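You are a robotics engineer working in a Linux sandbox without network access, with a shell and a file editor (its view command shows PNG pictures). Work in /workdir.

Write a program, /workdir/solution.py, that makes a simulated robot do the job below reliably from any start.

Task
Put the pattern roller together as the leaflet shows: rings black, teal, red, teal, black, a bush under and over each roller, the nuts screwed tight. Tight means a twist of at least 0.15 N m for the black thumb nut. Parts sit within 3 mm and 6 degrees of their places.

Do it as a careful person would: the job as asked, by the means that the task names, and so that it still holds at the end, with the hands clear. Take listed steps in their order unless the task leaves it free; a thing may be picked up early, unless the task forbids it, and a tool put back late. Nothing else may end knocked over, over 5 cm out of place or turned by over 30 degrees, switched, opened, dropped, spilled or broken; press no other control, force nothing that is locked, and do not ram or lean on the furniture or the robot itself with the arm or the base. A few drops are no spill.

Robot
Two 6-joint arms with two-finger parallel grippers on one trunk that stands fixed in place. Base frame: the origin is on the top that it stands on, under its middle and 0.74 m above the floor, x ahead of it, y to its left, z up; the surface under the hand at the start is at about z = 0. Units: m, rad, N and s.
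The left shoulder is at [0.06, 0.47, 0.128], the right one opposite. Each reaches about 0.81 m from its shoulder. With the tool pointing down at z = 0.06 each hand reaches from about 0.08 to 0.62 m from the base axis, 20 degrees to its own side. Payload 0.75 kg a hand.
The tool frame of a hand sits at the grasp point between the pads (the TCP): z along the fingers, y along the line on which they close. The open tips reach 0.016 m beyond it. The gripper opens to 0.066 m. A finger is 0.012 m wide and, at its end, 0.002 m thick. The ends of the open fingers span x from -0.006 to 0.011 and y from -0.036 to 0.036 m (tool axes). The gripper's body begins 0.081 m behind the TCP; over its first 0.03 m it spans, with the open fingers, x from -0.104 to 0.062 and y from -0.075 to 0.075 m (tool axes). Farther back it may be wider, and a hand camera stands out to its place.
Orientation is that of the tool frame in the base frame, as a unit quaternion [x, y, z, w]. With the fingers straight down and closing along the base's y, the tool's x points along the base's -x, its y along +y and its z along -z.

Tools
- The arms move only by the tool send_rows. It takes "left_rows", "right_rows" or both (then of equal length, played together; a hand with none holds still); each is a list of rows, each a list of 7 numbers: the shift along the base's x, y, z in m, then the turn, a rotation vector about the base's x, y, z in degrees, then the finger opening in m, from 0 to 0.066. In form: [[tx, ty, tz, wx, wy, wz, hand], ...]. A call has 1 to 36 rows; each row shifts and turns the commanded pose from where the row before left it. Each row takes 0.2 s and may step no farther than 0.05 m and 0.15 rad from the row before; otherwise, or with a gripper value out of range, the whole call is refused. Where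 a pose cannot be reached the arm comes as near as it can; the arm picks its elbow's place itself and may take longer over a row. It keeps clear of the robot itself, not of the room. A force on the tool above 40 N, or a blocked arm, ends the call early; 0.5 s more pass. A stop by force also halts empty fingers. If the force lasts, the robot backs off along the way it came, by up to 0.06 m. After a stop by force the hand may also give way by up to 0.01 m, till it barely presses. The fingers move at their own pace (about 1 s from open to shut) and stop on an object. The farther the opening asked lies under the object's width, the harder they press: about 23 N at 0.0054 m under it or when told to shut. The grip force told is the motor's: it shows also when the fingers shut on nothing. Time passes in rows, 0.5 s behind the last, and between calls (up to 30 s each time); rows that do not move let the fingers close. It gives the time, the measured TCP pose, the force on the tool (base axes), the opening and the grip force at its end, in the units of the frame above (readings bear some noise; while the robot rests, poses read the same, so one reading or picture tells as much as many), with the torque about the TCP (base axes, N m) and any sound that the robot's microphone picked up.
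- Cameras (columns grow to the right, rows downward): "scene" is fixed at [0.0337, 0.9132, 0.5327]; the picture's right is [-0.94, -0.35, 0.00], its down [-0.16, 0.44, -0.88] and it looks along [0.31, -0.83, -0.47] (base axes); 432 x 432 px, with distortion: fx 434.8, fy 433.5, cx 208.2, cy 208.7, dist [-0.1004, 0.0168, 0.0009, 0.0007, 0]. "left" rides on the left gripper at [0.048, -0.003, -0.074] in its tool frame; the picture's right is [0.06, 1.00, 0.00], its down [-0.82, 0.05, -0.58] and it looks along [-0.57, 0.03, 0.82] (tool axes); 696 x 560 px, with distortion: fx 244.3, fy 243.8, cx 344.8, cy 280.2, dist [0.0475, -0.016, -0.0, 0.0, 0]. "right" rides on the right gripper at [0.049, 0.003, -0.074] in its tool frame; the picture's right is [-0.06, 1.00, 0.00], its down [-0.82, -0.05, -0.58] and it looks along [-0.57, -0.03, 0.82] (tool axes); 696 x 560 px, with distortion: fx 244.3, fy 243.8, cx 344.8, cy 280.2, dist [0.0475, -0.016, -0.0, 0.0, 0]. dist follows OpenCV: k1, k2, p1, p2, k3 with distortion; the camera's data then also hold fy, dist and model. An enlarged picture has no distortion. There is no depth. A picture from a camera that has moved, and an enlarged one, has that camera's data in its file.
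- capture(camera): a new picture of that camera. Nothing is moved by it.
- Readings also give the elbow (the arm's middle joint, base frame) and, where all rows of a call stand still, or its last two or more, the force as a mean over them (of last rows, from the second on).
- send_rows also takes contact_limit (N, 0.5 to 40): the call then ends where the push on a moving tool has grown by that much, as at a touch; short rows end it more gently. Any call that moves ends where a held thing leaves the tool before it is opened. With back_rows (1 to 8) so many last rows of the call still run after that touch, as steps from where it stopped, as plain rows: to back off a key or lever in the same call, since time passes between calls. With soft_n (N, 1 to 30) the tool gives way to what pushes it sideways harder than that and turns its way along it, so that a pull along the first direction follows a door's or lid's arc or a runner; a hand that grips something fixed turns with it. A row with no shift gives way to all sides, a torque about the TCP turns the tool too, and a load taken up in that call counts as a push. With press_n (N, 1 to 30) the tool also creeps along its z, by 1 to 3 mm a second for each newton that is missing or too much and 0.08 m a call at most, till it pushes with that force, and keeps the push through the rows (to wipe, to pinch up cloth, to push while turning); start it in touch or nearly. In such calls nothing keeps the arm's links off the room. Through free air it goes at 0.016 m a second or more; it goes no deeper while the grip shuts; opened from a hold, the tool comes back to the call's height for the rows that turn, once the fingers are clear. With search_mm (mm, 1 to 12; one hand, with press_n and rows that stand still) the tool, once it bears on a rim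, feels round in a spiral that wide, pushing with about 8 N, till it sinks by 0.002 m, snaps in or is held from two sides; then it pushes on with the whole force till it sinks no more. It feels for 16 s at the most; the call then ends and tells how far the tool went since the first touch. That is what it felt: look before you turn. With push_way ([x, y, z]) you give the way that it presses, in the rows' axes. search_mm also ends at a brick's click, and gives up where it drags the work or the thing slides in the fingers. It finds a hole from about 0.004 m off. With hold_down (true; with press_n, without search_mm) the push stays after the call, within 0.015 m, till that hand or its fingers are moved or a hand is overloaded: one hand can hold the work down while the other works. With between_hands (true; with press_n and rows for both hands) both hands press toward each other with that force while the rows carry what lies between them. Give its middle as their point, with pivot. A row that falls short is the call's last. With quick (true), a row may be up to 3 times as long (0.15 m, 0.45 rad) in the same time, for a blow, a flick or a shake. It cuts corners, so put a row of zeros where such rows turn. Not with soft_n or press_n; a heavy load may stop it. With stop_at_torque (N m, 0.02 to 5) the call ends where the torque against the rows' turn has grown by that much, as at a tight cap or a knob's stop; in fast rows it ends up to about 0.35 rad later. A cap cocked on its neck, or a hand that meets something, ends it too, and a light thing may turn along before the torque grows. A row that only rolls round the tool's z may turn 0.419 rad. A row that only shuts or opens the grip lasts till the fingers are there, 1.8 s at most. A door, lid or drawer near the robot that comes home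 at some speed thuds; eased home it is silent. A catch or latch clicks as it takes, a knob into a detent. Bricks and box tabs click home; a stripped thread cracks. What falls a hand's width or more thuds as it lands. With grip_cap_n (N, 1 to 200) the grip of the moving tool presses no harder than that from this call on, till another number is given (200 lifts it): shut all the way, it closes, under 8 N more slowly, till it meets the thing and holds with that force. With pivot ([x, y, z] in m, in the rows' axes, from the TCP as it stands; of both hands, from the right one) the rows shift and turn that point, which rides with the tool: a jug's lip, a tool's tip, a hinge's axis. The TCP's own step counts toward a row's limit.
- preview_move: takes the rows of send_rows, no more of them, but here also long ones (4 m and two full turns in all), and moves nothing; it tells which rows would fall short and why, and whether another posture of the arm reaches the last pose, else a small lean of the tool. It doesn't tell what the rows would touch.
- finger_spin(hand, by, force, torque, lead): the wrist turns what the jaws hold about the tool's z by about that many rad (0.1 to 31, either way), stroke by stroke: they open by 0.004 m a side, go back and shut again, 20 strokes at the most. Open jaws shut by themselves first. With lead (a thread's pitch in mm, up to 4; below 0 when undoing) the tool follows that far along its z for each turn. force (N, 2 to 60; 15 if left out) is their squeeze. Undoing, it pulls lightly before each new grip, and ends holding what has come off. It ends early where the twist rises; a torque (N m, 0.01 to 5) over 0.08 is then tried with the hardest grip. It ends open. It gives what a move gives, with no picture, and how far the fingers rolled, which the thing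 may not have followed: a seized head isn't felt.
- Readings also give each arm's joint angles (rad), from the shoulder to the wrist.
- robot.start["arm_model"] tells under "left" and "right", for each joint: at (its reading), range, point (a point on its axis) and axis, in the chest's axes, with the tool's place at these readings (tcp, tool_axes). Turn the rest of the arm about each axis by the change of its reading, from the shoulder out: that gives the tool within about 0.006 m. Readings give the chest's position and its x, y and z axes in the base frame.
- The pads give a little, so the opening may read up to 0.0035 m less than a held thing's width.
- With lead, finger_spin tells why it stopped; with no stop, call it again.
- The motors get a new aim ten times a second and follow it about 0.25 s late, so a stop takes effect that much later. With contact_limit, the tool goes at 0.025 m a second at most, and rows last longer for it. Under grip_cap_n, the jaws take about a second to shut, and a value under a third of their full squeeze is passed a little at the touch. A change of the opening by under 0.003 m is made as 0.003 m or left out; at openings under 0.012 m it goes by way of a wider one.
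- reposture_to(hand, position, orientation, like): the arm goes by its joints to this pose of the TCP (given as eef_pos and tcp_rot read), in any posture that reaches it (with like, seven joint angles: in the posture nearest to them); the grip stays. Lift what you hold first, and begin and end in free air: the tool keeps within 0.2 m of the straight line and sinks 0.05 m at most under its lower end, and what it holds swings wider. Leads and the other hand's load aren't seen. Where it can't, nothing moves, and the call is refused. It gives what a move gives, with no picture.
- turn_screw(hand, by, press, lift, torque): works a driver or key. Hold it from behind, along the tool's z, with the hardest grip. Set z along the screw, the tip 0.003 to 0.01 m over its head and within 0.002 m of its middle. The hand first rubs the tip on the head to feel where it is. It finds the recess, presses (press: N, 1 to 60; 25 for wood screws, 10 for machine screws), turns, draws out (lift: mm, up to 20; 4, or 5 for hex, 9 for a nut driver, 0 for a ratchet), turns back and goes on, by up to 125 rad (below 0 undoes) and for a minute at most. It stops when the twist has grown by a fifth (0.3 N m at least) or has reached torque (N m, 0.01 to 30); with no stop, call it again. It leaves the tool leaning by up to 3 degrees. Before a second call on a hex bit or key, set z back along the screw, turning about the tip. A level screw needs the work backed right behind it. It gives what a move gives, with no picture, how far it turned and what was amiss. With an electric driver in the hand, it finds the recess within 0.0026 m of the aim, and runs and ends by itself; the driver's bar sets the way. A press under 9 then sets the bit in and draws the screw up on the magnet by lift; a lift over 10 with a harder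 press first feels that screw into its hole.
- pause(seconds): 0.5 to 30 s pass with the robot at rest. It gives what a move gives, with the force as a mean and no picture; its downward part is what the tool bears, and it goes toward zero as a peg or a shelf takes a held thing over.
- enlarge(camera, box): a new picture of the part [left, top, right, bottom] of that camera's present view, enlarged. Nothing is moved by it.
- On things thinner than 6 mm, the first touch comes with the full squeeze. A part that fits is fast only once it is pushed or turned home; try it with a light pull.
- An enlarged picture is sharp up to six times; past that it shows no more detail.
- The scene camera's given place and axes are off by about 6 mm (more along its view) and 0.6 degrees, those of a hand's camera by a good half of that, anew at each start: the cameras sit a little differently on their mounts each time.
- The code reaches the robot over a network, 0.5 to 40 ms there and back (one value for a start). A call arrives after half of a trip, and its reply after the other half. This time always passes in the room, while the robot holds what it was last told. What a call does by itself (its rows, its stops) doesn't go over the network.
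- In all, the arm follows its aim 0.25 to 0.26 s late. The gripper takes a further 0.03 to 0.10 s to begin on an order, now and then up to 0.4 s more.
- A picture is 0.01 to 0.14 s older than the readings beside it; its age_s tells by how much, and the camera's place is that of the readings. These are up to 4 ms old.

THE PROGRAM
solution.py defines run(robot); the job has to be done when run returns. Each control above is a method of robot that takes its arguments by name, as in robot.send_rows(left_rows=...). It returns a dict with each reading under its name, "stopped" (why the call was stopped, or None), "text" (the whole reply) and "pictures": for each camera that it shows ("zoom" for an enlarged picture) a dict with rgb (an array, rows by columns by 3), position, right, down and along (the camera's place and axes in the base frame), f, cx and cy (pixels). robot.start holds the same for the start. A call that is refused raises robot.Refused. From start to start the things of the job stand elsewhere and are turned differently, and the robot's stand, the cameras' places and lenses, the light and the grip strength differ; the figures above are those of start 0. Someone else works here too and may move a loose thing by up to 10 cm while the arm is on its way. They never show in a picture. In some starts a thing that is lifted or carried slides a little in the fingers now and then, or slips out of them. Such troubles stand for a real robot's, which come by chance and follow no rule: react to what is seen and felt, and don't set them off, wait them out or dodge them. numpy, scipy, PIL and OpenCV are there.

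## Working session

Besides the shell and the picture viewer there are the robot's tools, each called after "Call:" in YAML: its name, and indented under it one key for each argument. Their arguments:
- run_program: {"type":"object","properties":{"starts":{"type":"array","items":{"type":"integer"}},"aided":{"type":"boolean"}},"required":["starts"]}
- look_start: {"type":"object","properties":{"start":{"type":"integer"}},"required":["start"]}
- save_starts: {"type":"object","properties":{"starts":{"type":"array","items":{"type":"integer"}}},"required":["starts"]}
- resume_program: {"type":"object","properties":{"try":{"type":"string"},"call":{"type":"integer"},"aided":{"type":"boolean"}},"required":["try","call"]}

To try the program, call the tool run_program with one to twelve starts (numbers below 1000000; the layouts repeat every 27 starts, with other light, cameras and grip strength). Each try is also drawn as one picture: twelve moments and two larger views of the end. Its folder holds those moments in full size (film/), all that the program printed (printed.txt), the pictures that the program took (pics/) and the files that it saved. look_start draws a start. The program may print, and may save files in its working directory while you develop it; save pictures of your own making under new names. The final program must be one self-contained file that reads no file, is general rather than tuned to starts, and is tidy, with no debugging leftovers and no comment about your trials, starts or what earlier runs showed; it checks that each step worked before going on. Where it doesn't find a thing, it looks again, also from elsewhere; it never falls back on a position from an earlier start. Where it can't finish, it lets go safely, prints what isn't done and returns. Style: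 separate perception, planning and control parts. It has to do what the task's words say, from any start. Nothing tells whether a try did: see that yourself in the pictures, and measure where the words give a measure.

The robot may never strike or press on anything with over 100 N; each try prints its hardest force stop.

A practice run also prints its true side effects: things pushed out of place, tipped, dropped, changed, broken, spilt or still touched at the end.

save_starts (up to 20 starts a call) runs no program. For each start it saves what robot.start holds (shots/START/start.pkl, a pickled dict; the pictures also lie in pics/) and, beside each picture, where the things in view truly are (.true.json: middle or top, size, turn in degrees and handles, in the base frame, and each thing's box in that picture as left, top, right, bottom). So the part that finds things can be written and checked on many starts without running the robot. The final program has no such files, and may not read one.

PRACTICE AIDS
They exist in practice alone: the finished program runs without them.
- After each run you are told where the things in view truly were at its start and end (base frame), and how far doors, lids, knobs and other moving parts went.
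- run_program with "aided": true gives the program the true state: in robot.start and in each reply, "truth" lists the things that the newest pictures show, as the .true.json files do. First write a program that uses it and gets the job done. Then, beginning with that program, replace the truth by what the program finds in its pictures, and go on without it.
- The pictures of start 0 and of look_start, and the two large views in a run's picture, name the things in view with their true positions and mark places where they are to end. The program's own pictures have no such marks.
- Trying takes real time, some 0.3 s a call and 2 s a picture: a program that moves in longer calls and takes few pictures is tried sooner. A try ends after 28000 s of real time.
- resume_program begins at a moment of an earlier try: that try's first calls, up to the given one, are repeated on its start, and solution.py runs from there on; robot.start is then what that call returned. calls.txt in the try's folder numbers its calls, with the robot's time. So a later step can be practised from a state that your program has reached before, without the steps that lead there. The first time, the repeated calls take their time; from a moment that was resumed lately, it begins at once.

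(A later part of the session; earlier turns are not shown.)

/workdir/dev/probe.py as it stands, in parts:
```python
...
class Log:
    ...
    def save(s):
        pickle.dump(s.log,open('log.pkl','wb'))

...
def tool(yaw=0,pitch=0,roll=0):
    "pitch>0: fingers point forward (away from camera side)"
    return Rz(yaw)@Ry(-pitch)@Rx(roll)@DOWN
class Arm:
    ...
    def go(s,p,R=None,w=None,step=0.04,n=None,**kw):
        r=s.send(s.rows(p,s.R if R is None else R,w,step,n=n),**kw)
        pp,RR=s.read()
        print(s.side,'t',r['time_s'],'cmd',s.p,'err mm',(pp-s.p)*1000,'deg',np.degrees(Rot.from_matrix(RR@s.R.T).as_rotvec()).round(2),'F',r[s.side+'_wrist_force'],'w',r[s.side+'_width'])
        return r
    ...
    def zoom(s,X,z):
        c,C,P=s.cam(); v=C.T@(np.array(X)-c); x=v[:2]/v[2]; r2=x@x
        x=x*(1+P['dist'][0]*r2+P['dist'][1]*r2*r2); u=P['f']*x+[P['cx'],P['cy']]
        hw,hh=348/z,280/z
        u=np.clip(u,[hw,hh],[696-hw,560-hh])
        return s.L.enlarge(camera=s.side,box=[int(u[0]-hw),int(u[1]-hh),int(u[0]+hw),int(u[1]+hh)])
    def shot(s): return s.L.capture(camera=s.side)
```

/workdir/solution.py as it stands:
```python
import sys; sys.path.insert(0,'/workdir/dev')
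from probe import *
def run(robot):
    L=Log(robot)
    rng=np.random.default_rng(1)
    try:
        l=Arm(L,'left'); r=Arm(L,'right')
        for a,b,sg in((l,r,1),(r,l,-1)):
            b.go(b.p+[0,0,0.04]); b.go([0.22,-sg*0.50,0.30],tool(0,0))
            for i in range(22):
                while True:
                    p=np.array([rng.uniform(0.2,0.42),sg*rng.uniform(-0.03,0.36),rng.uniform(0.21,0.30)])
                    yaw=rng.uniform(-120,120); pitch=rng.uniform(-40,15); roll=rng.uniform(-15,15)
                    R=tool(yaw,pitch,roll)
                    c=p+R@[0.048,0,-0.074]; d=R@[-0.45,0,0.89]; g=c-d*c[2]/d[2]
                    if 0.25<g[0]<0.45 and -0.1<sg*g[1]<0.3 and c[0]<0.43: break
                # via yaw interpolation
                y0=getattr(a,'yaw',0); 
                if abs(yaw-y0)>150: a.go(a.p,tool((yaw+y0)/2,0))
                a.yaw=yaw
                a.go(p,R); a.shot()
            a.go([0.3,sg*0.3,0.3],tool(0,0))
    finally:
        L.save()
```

```bash
cd /workdir; python3 - <<'E'
import pickle
for s in (2,23,20):
    L=pickle.load(open(f'runs/007_start{s}/log.pkl','rb'))
    print(sum(l[4] for l in L), sum(l[4] for l in L if l[0]=='capture')/44)
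L=pickle.load(open(f'runs/007_start2/log.pkl','rb'))
base=set(L[1][2].keys())
for i,l in enumerate(L):
    if l[0]=='send_rows':
        ex={k:v for k,v in l[2].items() if k not in base and 'allow' not in k and 'mean' not in k}
        if ex: print(i,ex,l[2]['left_joint angles'],l[2]['right_joint angles'])
E
ls -l --time-style=full-iso runs/007_start*/solution.py runs/007_start*/log.pkl; ls runs/007_start2/pics | head -12
```

```text
157.91580033302307 1.2117860533974387
173.47393918037415 1.4982278997247869
155.89963483810425 1.1262983354655178
5 {'left hand out of reach, approached as far as the arm can': 'row 8 (row 8: joint 5 at its end (1 is at the shoulder); short by 0.02 m and 0.14 rad)'} [1.166, 0.55, 0.0, 0.634, -0.201, 2.192, -0.019] [-0.204, -0.604, 0.0, 1.852, 0.019, 1.902, -0.201]
7 {'left hand out of reach, approached as far as the arm can': 'row 1 (row 1: joint 5 at its end (1 is at the shoulder); short by 0.004 m and 0.07 rad)'} [1.166, 0.557, 0.0, 0.628, -0.195, 2.19, 0.047] [-0.204, -0.604, 0.0, 1.852, 0.019, 1.902, -0.201]
11 {'left hand out of reach, approached as far as the arm can': 'row 9 (row 9: joint 5 at its end (1 is at the shoulder); short by 0.012 m and 0.14 rad)'} [1.34, 0.466, 0.0, 0.766, -0.429, 2.19, 0.091] [-0.206, -0.604, 0.0, 1.852, 0.019, 1.902, -0.201]
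18 {'left hand out of reach, approached as far as the arm can': 'row 9 (row 9: joint 6 at its end (1 is at the shoulder); short by 0.009 m and 0.105 rad)'} [0.583, -0.237, 0.0, 1.696, 0.215, 1.517, -3.051] [-0.206, -0.604, 0.0, 1.854, 0.019, 1.902, -0.201]
56 {'right hand out of reach, approached as far as the arm can': 'row 3 (row 3: joint 5 at its end (1 is at the shoulder); short by 0.018 m and 0.035 rad)'} [-1.515, -0.583, 0.0, 1.836, 0.318, 1.939, -3.028] [1.157, 0.529, 0.0, 0.759, -0.113, 2.192, 0.304]
81 {'right hand out of reach, approached as far as the arm can': 'row 11 (row 11: joint 5 at its end (1 is at the shoulder); short by 0.013 m and 0.14 rad)'} [-1.518, -0.581, 0.0, 1.829, 0.316, 1.939, -3.03] [0.721, 0.387, 0.0, 1.052, 0.353, 2.189, 0.396]
-rw-r--r-- 1 agent agent 385257 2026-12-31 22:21:10.374753684 +0000 runs/007_start2/log.pkl
-rw-r--r-- 1 agent agent   1045 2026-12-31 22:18:31.666013749 +0000 runs/007_start2/solution.py
-rw-r--r-- 1 agent agent 385410 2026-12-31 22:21:09.346753640 +0000 runs/007_start20/log.pkl
-rw-r--r-- 1 agent agent   1045 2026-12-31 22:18:31.722165179 +0000 runs/007_start20/solution.py
-rw-r--r-- 1 agent agent 386006 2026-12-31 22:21:27.314754398 +0000 runs/007_start23/log.pkl
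-rw-r--r-- 1 agent agent   1045 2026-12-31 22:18:32.219772935 +0000 runs/007_start23/solution.py
000_left.json
000_left.png
000_right.json
000_right.png
000_scene.json
000_scene.png
005_left.json
005_left.png
007_left.json
007_left.png
009_left.json
009_left.png
```

```bash
cd /workdir; cat > dev/kin.py <<'E'
import numpy as np, pickle
from scipy.spatial.transform import Rotation as Rot
J=[0,1,3,4,5,6]
def rot(v): return Rot.from_rotvec(v).as_matrix()
class Kin:
    def __init__(s,m,chest=np.array([0,0,0.128])):
        s.at=np.array(m['at'])[J]; s.pt=np.array(m['point'])[J]+chest; a=np.array(m['axis'])[J]; s.ax=a/np.linalg.norm(a,axis=1)[:,None]
        s.tcp=np.array(m['tcp'])+chest; s.R=Rot.from_matrix(np.array(m['tool_axes']).T).as_matrix(); s.rng=np.array(m['range'])[J]
    def fk(s,q):
        R=np.eye(3); t=np.zeros(3); P=[];A=[]
        for i in range(6):
            P.append(R@s.pt[i]+t); A.append(R@s.ax[i])
            Ri=rot(s.ax[i]*(q[i]-s.at[i])); t=t+R@(s.pt[i]-Ri@s.pt[i]); R=R@Ri
        return R@s.tcp+t,R@s.R,np.array(P),np.array(A)
def proj(P,X,c=None,C=None):
    c=P['position'] if c is None else c; C=np.c_[P['right'],P['down'],P['along']] if C is None else C
    v=(X-c)@C; x=v[...,:2]/v[...,2:]
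    if 'dist' in P:
        r2=(x*x).sum(-1,keepdims=True); x=x*(1+P['dist'][0]*r2+P['dist'][1]*r2*r2)
    return x*[P['f'],P.get('fy',P['f'])]+[P['cx'],P['cy']]
E
cat > dev/quick.py <<'E'
import sys; sys.path.insert(0,'/workdir/dev')
from kin import *
from scipy.optimize import least_squares
np.set_printoptions(precision=2,suppress=True,linewidth=170)
out={}
for s in (2,23,20):
    L=pickle.load(open(f'runs/007_start{s}/log.pkl','rb'))
    K={a:Kin(L[0][2]['arm_model'][a]) for a in('left','right')}
    last=L[0][2]
    for i,l in enumerate(L):
        if l[0]=='send_rows': last=l[2]
        if l[0]!='capture': continue
        side=l[1]['camera']; P=l[3][side]
        T=[t for t in l[2]['truth'] if 'box' in t and t['tilt'] in(0,180) and ('ring' in t['name'] or 'bush' in t['name'] or 'foam' in t['name']or 'nut' in t['name']) and t['box'][0]>0 and t['box'][1]>0 and t['box'][2]<696 and t['box'][3]<560]
        if len(T)<4: continue
        c0=P['position'];C0=np.c_[P['right'],P['down'],P['along']]
        a=np.linspace(0,6.283,40); circ=np.c_[np.cos(a),np.sin(a),0*a]
        def res(x):
            r=[]
            for t in T:
                h=np.array([0,0,t['size'][2]/2]); X=np.r_[circ*t['size'][0]/2+h,circ*t['size'][0]/2-h]+t['centre']
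                u=proj(P,X,c0+x[:3],rot(x[3:])@C0); b=np.r_[u.min(0),u.max(0)]-t['box']
                r+=[b[0]+b[2],b[1]+b[3]]
            return np.array(r)/2
        o=least_squares(res,np.zeros(6),loss='soft_l1',f_scale=0.5)
        q=np.array(last[side+'_joint angles'])[J]; p,R,_,_=K[side].fk(q)
        tcp=np.array(last[side+'_eef_pos']); dt=c0+o.x[:3]+rot(o.x[3:])@(tcp-c0)-tcp
        out.setdefault((s,side),[]).append((q,dt,o.x[3:],len(T)))
        if s==2: print(side[0],len(T),'rms %.1f'%np.std(o.fun),'q',q,'fk',(p-tcp)*1e3,'dtcp',(dt*1000).round(0),'rot',np.degrees(o.x[3:]).round(1),'tool',np.degrees(R.T@o.x[3:]).round(1))
pickle.dump(out,open('dev/quick.pkl','wb'))
E
python3 dev/quick.py
```

```text
(no output)
```

```bash
cd /workdir; python3 - <<'E'
import pickle
L=pickle.load(open(f'runs/007_start2/log.pkl','rb'))
for l in L[5:9]:
    print(l[0],l[2].keys(), l[2].get('truth',[])[:2])
E
```

```text
send_rows dict_keys(['stopped', 'text', 'time_s', 'left_eef_pos', 'left_tcp_rot', 'left_wrist_force', 'left_torque', 'left_width', 'left_finger_force', 'left_joint angles', 'left_elbow', 'left hand out of reach, approached as far as the arm can', 'right_eef_pos', 'right_tcp_rot', 'right_wrist_force', 'right_torque', 'right_width', 'right_finger_force', 'right_joint angles', 'right_elbow', "left joints allow a turn about the tool's z of", 'chest position', 'chest axes', 'truth']) [{'name': 'white bush', 'centre': [0.448, -0.064, 0.019], 'size': [0.022, 0.022, 0.009], 'yaw': -67.0, 'tilt': 0, 'foot_top_z': [0.014, 0.023]}, {'name': 'white bush', 'centre': [0.436, 0.283, 0.019], 'size': [0.022, 0.022, 0.009], 'yaw': 14.0, 'tilt': 0, 'foot_top_z': [0.014, 0.023]}]
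capture dict_keys(['stopped', 'text', 'taken', 'truth']) [{'name': 'white bush', 'centre': [0.448, -0.064, 0.019], 'size': [0.022, 0.022, 0.009], 'yaw': -67.0, 'tilt': 0, 'foot_top_z': [0.014, 0.023]}, {'name': 'white bush', 'centre': [0.436, 0.283, 0.019], 'size': [0.022, 0.022, 0.009], 'yaw': 14.0, 'tilt': 0, 'foot_top_z': [0.014, 0.023]}]
send_rows dict_keys(['stopped', 'text', 'time_s', 'left_eef_pos', 'left_tcp_rot', 'left_wrist_force', 'left_torque', 'left_width', 'left_finger_force', 'left_joint angles', 'left_elbow', 'left hand out of reach, approached as far as the arm can', 'right_eef_pos', 'right_tcp_rot', 'right_wrist_force', 'right_torque', 'right_width', 'right_finger_force', 'right_joint angles', 'right_elbow', "left joints allow a turn about the tool's z of", 'chest position', 'chest axes', 'truth']) [{'name': 'white bush', 'centre': [0.448, -0.064, 0.019], 'size': [0.022, 0.022, 0.009], 'yaw': -67.0, 'tilt': 0, 'foot_top_z': [0.014, 0.023]}, {'name': 'white bush', 'centre': [0.436, 0.283, 0.019], 'size': [0.022, 0.022, 0.009], 'yaw': 14.0, 'tilt': 0, 'foot_top_z': [0.014, 0.023]}]
capture dict_keys(['stopped', 'text', 'taken', 'truth']) [{'name': 'white bush', 'centre': [0.448, -0.064, 0.019], 'size': [0.022, 0.022, 0.009], 'yaw': -67.0, 'tilt': 0, 'foot_top_z': [0.014, 0.023]}, {'name': 'white bush', 'centre': [0.436, 0.283, 0.019], 'size': [0.022, 0.022, 0.009], 'yaw': 14.0, 'tilt': 0, 'foot_top_z': [0.014, 0.023]}]
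```

```bash
cd /workdir; python3 - <<'E'
from PIL import Image
W=Image.new('RGB',(4*464,7*200))
import itertools
for s in range(27):
    c='left' if s%2 else 'right'
    m=Image.open(f'shots/{s}/pics/000_{c}.png').crop((0,0,696,300)).resize((464,200),Image.LANCZOS)
    W.paste(m,((s%4)*464,(s//4)*200))
W.save('pics/m.png')
E
```

```text
(no output)
```

View /workdir/pics/m.png

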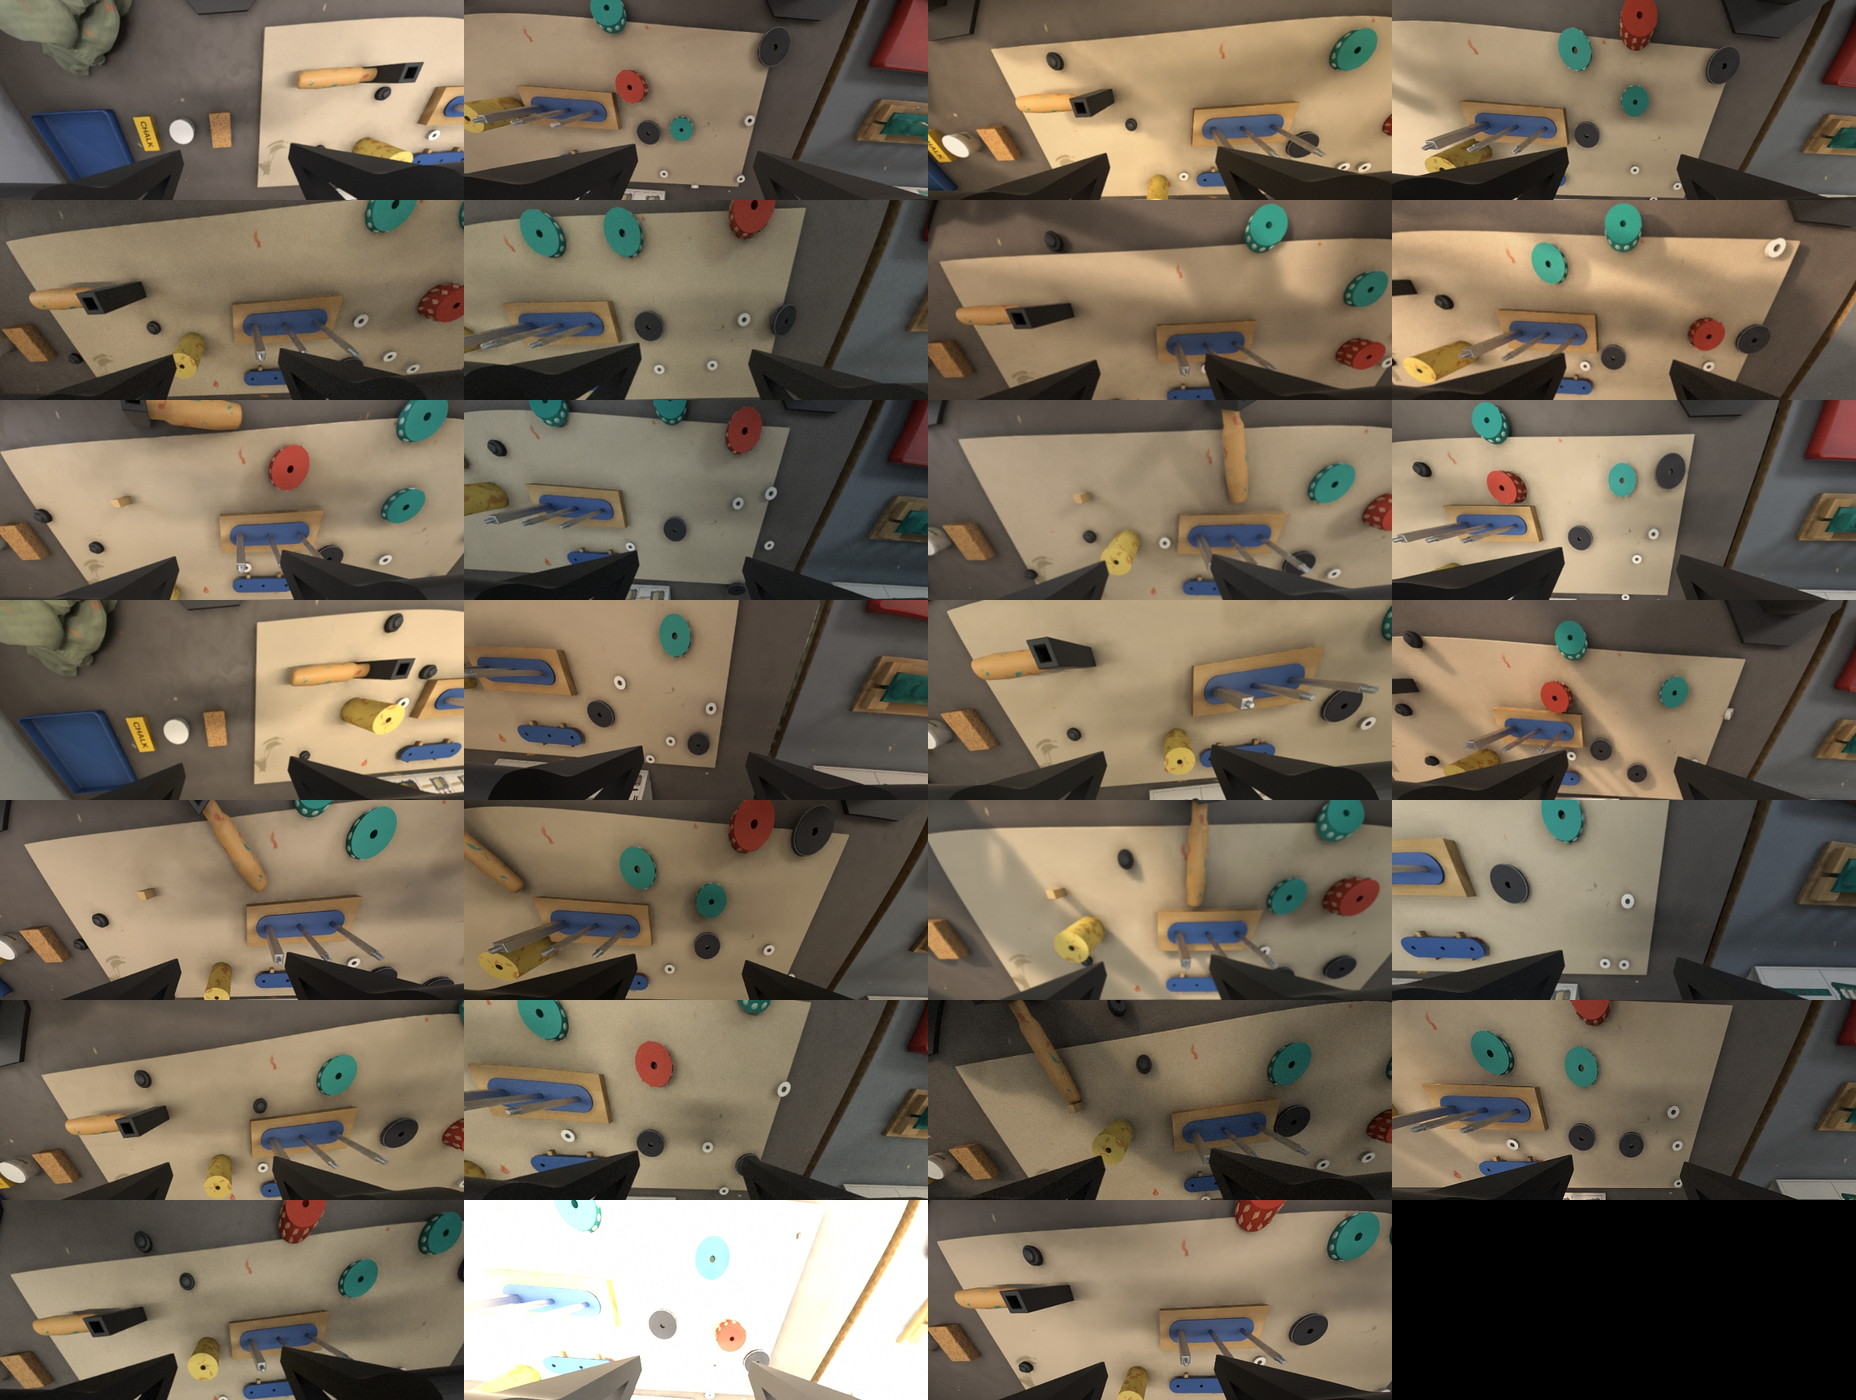

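```bash
cd /workdir; cat > solution.py <<'E'
import sys; sys.path.insert(0,'/workdir/dev')
from probe import *
def run(robot):
    L=Log(robot)
    try:
        l=Arm(L,'left'); r=Arm(L,'right')
        def st(x): return [(k,np.percentile(p['rgb'],[5,50,95])) for k,p in x['pictures'].items()]
        print(st(robot.start))
        print(st(l.shot())); L.pause(seconds=1); print(st(l.shot())); print(st(l.zoom([0.435,0.322,0.019],4)))
        l.go([0.38,0.3,0.12],tool(0,0)); print(st(l.shot())); print(st(l.zoom([0.435,0.322,0.019],4)))
        l.go([0.3,0.3,0.25],tool(0,-20)); print(st(l.shot()))
    finally:
        L.save()
E
```

```text
(no output)
```

Call:
run_program:
  starts: [25]

```text
start 25: the program ran to its end; ended at 5 s after 9 calls; force stops 0; side effects: none; picture: runs/008_start25/film.png
truly, at the start (base frame, m): white bush middle [0.5, 0.032, 0.019], turned -13.0 degrees; white bush middle [0.527, 0.325, 0.005], turned 112.0 degrees; white bush middle [0.435, 0.322, 0.019], turned 54.0 degrees; white bush middle [0.22, 0.411, 0.019], turned 12.0 degrees; foam feed roller middle [0.49, -0.09, 0.062], turned 90.0 degrees; black stripe ring middle [0.42, 0.411, 0.021], turned 2.0 degrees; teal dot ring middle [0.255, 0.29, 0.023], turned 94.0 degrees; red leaf ring middle [0.365, 0.34, 0.032], turned -90.0 degrees; teal dot ring middle [0.214, 0.106, 0.023], turned -21.0 degrees; black stripe ring middle [0.357, 0.212, 0.021], turned 53.0 degrees; roller handle middle [0.203, -0.219, 0.063], turned 3.0 degrees; blue side plate middle [0.455, 0.04, 0.029], turned -90.0 degrees; black thumb nut middle [0.463, -0.24, 0.024], turned 32.0 degrees; black thumb nut middle [0.149, -0.276, 0.01], turned 41.0 degrees; black thumb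 nut middle [0.338, -0.244, 0.024], turned 28.0 degrees; roller cage middle [0.33, 0.04, 0.094], turned -90.0 degrees
truly, at the end (base frame, m): white bush middle [0.5, 0.032, 0.019], turned -13.0 degrees; white bush middle [0.527, 0.325, 0.005], turned 112.0 degrees; white bush middle [0.435, 0.322, 0.019], turned 54.0 degrees; white bush middle [0.22, 0.411, 0.019], turned 12.0 degrees; foam feed roller middle [0.49, -0.09, 0.062], turned 90.0 degrees; black stripe ring middle [0.42, 0.411, 0.021], turned 2.0 degrees; teal dot ring middle [0.255, 0.29, 0.023], turned 94.0 degrees; red leaf ring middle [0.365, 0.34, 0.032], turned -90.0 degrees; teal dot ring middle [0.214, 0.106, 0.023], turned -21.0 degrees; black stripe ring middle [0.357, 0.212, 0.021], turned 53.0 degrees; roller handle middle [0.203, -0.219, 0.063], turned 3.0 degrees; blue side plate middle [0.455, 0.04, 0.029], turned -90.0 degrees; black thumb nut middle [0.149, -0.276, 0.01], turned 41.0 degrees; black thumb nut middle [0.338, -0.244, 0.024], turned 28.0 degrees; roller cage middle [0.33, 0.04, 0.094], turned -90.0 degrees; roller board middle [0.35, 0.02, 0.027], turned -90.0 degrees
[('scene', array([ 22.,  88., 160.])), ('right', array([ 14.,  84., 168.])), ('left', array([ 97., 254., 255.]))]
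[('left', array([114., 254., 255.]))]
[('left', array([ 99., 254., 255.]))]
[('zoom', array([155., 255., 255.]))]
left t 3.3 cmd [0.38 0.3  0.12] err mm [-0.4 -2.   5. ] deg [-0.46 -0.46 -0.11] F [1.1, -1.3, 3.8] w 0.0659
[('left', array([ 83., 254., 255.]))]
[('zoom', array([117., 255., 255.]))]
left t 4.8 cmd [0.3  0.3  0.25] err mm [ 2.   1.9 -4.9] deg [0.27 0.73 0.19] F [1.1, 0.4, -5.2] w 0.0659
[('left', array([100., 254., 255.]))]
```

Call:
save_starts:
  starts: [27,28,29,30,31,32,33,34,35,36,37,38,39,40,41,42,43,44,52,79]

```text
shots/27: start.pkl, pics/000_scene.true.json, pics/000_right.true.json, pics/000_left.true.json
shots/28: start.pkl, pics/000_scene.true.json, pics/000_right.true.json, pics/000_left.true.json
shots/29: start.pkl, pics/000_scene.true.json, pics/000_right.true.json, pics/000_left.true.json
shots/30: start.pkl, pics/000_scene.true.json, pics/000_right.true.json, pics/000_left.true.json
shots/31: start.pkl, pics/000_scene.true.json, pics/000_right.true.json, pics/000_left.true.json
shots/32: start.pkl, pics/000_scene.true.json, pics/000_right.true.json, pics/000_left.true.json
shots/33: start.pkl, pics/000_scene.true.json, pics/000_right.true.json, pics/000_left.true.json
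shots/34: start.pkl, pics/000_scene.true.json, pics/000_right.true.json, pics/000_left.true.json
shots/35: start.pkl, pics/000_scene.true.json, pics/000_right.true.json, pics/000_left.true.json
shots/36: start.pkl, pics/000_scene.true.json, pics/000_right.true.json, pics/000_left.true.json
shots/37: start.pkl, pics/000_scene.true.json, pics/000_right.true.json, pics/000_left.true.json
shots/38: start.pkl, pics/000_scene.true.json, pics/000_right.true.json, pics/000_left.true.json
shots/39: start.pkl, pics/000_scene.true.json, pics/000_right.true.json, pics/000_left.true.json
shots/40: start.pkl, pics/000_scene.true.json, pics/000_right.true.json, pics/000_left.true.json
shots/41: start.pkl, pics/000_scene.true.json, pics/000_right.true.json, pics/000_left.true.json
shots/42: start.pkl, pics/000_scene.true.json, pics/000_right.true.json, pics/000_left.true.json
shots/43: start.pkl, pics/000_scene.true.json, pics/000_right.true.json, pics/000_left.true.json
shots/44: start.pkl, pics/000_scene.true.json, pics/000_right.true.json, pics/000_left.true.json
shots/52: start.pkl, pics/000_scene.true.json, pics/000_right.true.json, pics/000_left.true.json
shots/79: start.pkl, pics/000_scene.true.json, pics/000_right.true.json, pics/000_left.true.json
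```

Call:
save_starts:
  starts: [45,46,47,48,49,50,51,53,54,55,56,57,58,59,60,61,62,63,64,106]

```text
shots/45: start.pkl, pics/000_scene.true.json, pics/000_right.true.json, pics/000_left.true.json
shots/46: start.pkl, pics/000_scene.true.json, pics/000_right.true.json, pics/000_left.true.json
shots/47: start.pkl, pics/000_scene.true.json, pics/000_right.true.json, pics/000_left.true.json
shots/48: start.pkl, pics/000_scene.true.json, pics/000_right.true.json, pics/000_left.true.json
shots/49: start.pkl, pics/000_scene.true.json, pics/000_right.true.json, pics/000_left.true.json
shots/50: start.pkl, pics/000_scene.true.json, pics/000_right.true.json, pics/000_left.true.json
shots/51: start.pkl, pics/000_scene.true.json, pics/000_right.true.json, pics/000_left.true.json
shots/53: start.pkl, pics/000_scene.true.json, pics/000_right.true.json, pics/000_left.true.json
shots/54: start.pkl, pics/000_scene.true.json, pics/000_right.true.json, pics/000_left.true.json
shots/55: start.pkl, pics/000_scene.true.json, pics/000_right.true.json, pics/000_left.true.json
shots/56: start.pkl, pics/000_scene.true.json, pics/000_right.true.json, pics/000_left.true.json
shots/57: start.pkl, pics/000_scene.true.json, pics/000_right.true.json, pics/000_left.true.json
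shots/58: start.pkl, pics/000_scene.true.json, pics/000_right.true.json, pics/000_left.true.json
shots/59: start.pkl, pics/000_scene.true.json, pics/000_right.true.json, pics/000_left.true.json
shots/60: start.pkl, pics/000_scene.true.json, pics/000_right.true.json, pics/000_left.true.json
shots/61: start.pkl, pics/000_scene.true.json, pics/000_right.true.json, pics/000_left.true.json
shots/62: start.pkl, pics/000_scene.true.json, pics/000_right.true.json, pics/000_left.true.json
shots/63: start.pkl, pics/000_scene.true.json, pics/000_right.true.json, pics/000_left.true.json
shots/64: start.pkl, pics/000_scene.true.json, pics/000_right.true.json, pics/000_left.true.json
shots/106: start.pkl, pics/000_scene.true.json, pics/000_right.true.json, pics/000_left.true.json
```

```bash
cd /workdir; python3 - <<'E'
import pickle,glob,numpy as np,json
o=[]
for s in sorted(int(x.split('/')[1]) for x in glob.glob('shots/*')):
    d=pickle.load(open(f'shots/{s}/start.pkl','rb'))
    t=f'{s}:'
    for c in('left','right','scene'):
        a=d['pictures'][c]['rgb'][:220]
        t+=' %d/%d'%(np.percentile(a,70),100*(a.min(2)>=250).mean())
    o.append(t)
print(' | '.join(o))
for s in (0,27,54,8,35,62):
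    d=pickle.load(open(f'shots/{s}/start.pkl','rb'))
    T=json.load(open(f'shots/{s}/pics/000_left.true.json'))['things']
    P=d['pictures']['left']
    print(s,[t['centre'] for t in T][:3],d['left_eef_pos'],P['f'],P['cx'],P['cy'],P['dist'],P['rgb'].shape,d['pictures']['scene']['position'])
E
```

```text
0: 130/0 167/0 127/0 | 1: 120/0 114/0 136/0 | 2: 131/0 155/0 150/0 | 3: 125/0 135/0 104/0 | 4: 131/0 128/0 115/0 | 5: 116/0 121/0 124/0 | 6: 135/0 123/0 131/0 | 7: 142/0 155/0 143/0 | 8: 148/0 155/0 134/0 | 9: 117/0 133/0 106/0 | 10: 147/0 140/0 165/0 | 11: 147/0 162/0 119/0 | 12: 142/0 153/0 112/0 | 13: 117/0 141/0 120/0 | 14: 169/0 153/0 153/0 | 15: 121/0 165/0 232/2 | 16: 120/0 143/0 114/0 | 17: 105/0 125/0 111/0 | 18: 144/0 142/0 149/0 | 19: 143/0 142/0 120/0 | 20: 169/0 130/0 148/0 | 21: 134/0 142/0 125/0 | 22: 109/0 93/0 119/0 | 23: 113/0 134/0 113/0 | 24: 130/0 123/0 84/0 | 25: 255/76 132/0 117/0 | 26: 136/0 142/0 109/0 | 27: 141/0 107/0 122/0 | 28: 123/0 117/0 135/0 | 29: 124/0 137/0 118/0 | 30: 141/0 126/0 118/0 | 31: 126/0 161/0 116/0 | 32: 112/0 131/0 137/0 | 33: 123/0 150/0 102/0 | 34: 124/0 132/0 125/0 | 35: 135/0 131/0 115/0 | 36: 149/0 135/0 123/0 | 37: 136/0 112/0 136/0 | 38: 154/0 137/0 127/0 | 39: 158/0 157/0 153/0 | 40: 150/0 143/0 116/0 | 41: 111/0 137/0 116/0 | 42: 147/0 163/0 149/0 | 43: 133/0 135/0 103/0 | 44: 128/0 139/0 126/0 | 45: 146/0 137/0 156/0 | 46: 112/0 139/0 115/0 | 47: 152/0 127/0 151/0 | 48: 147/0 161/0 138/1 | 49: 126/0 123/0 117/0 | 50: 156/0 156/0 132/0 | 51: 133/0 141/0 103/0 | 52: 132/0 127/0 114/0 | 53: 139/0 130/0 114/0 | 54: 139/0 164/0 88/0 | 55: 126/0 148/0 107/0 | 56: 131/0 138/0 141/0 | 57: 155/0 156/0 91/0 | 58: 108/0 114/0 114/0 | 59: 140/0 130/0 108/0 | 60: 122/0 143/0 123/0 | 61: 118/0 133/0 118/0 | 62: 131/0 122/0 127/0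 | 63: 132/0 134/0 87/0 | 64: 138/0 129/0 119/0 | 79: 175/0 163/0 119/0 | 106: 159/0 167/0 153/0
0 [[0.393, -0.004, 0.019], [0.355, 0.406, 0.019], [0.501, 0.457, 0.005]] [0.2895, 0.2052, 0.3185] 244.3 344.8 280.2 [ 0.0475 -0.016  -0.      0.      0.    ] (560, 696, 3) [0.0337 0.9132 0.5327]
27 [[0.393, -0.004, 0.019], [0.355, 0.406, 0.019], [0.501, 0.457, 0.005]] [0.3343, 0.3509, 0.3103] 244.3 344.8 280.2 [ 0.0475 -0.016  -0.      0.      0.    ] (560, 696, 3) [ 0.0603 -0.3264  1.1274]
54 [[0.393, -0.004, 0.019], [0.355, 0.406, 0.019], [0.501, 0.457, 0.005]] [0.3603, 0.2761, 0.2706] 244.3 344.8 280.2 [ 0.0475 -0.016  -0.      0.      0.    ] (560, 696, 3) [ 0.0825 -0.4549  0.9835]
8 [[0.423, -0.014, 0.019], [0.47, 0.396, 0.019], [0.415, 0.272, 0.019]] [0.3072, 0.1755, 0.271] 244.3 344.8 280.2 [ 0.0475 -0.016  -0.      0.      0.    ] (560, 696, 3) [-0.3164 -0.5669  1.2296]
35 [[0.423, -0.014, 0.019], [0.47, 0.396, 0.019], [0.415, 0.272, 0.019]] [0.2986, 0.1895, 0.3024] 244.3 344.8 280.2 [ 0.0475 -0.016  -0.      0.      0.    ] (560, 696, 3) [-0.1718 -0.7672  1.1645]
62 [[0.423, -0.014, 0.019], [0.47, 0.396, 0.019], [0.415, 0.272, 0.019]] [0.3031, 0.1821, 0.2712] 244.3 344.8 280.2 [ 0.0475 -0.016  -0.      0.      0.    ] (560, 696, 3) [-0.3031 -0.7542  1.1062]
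```

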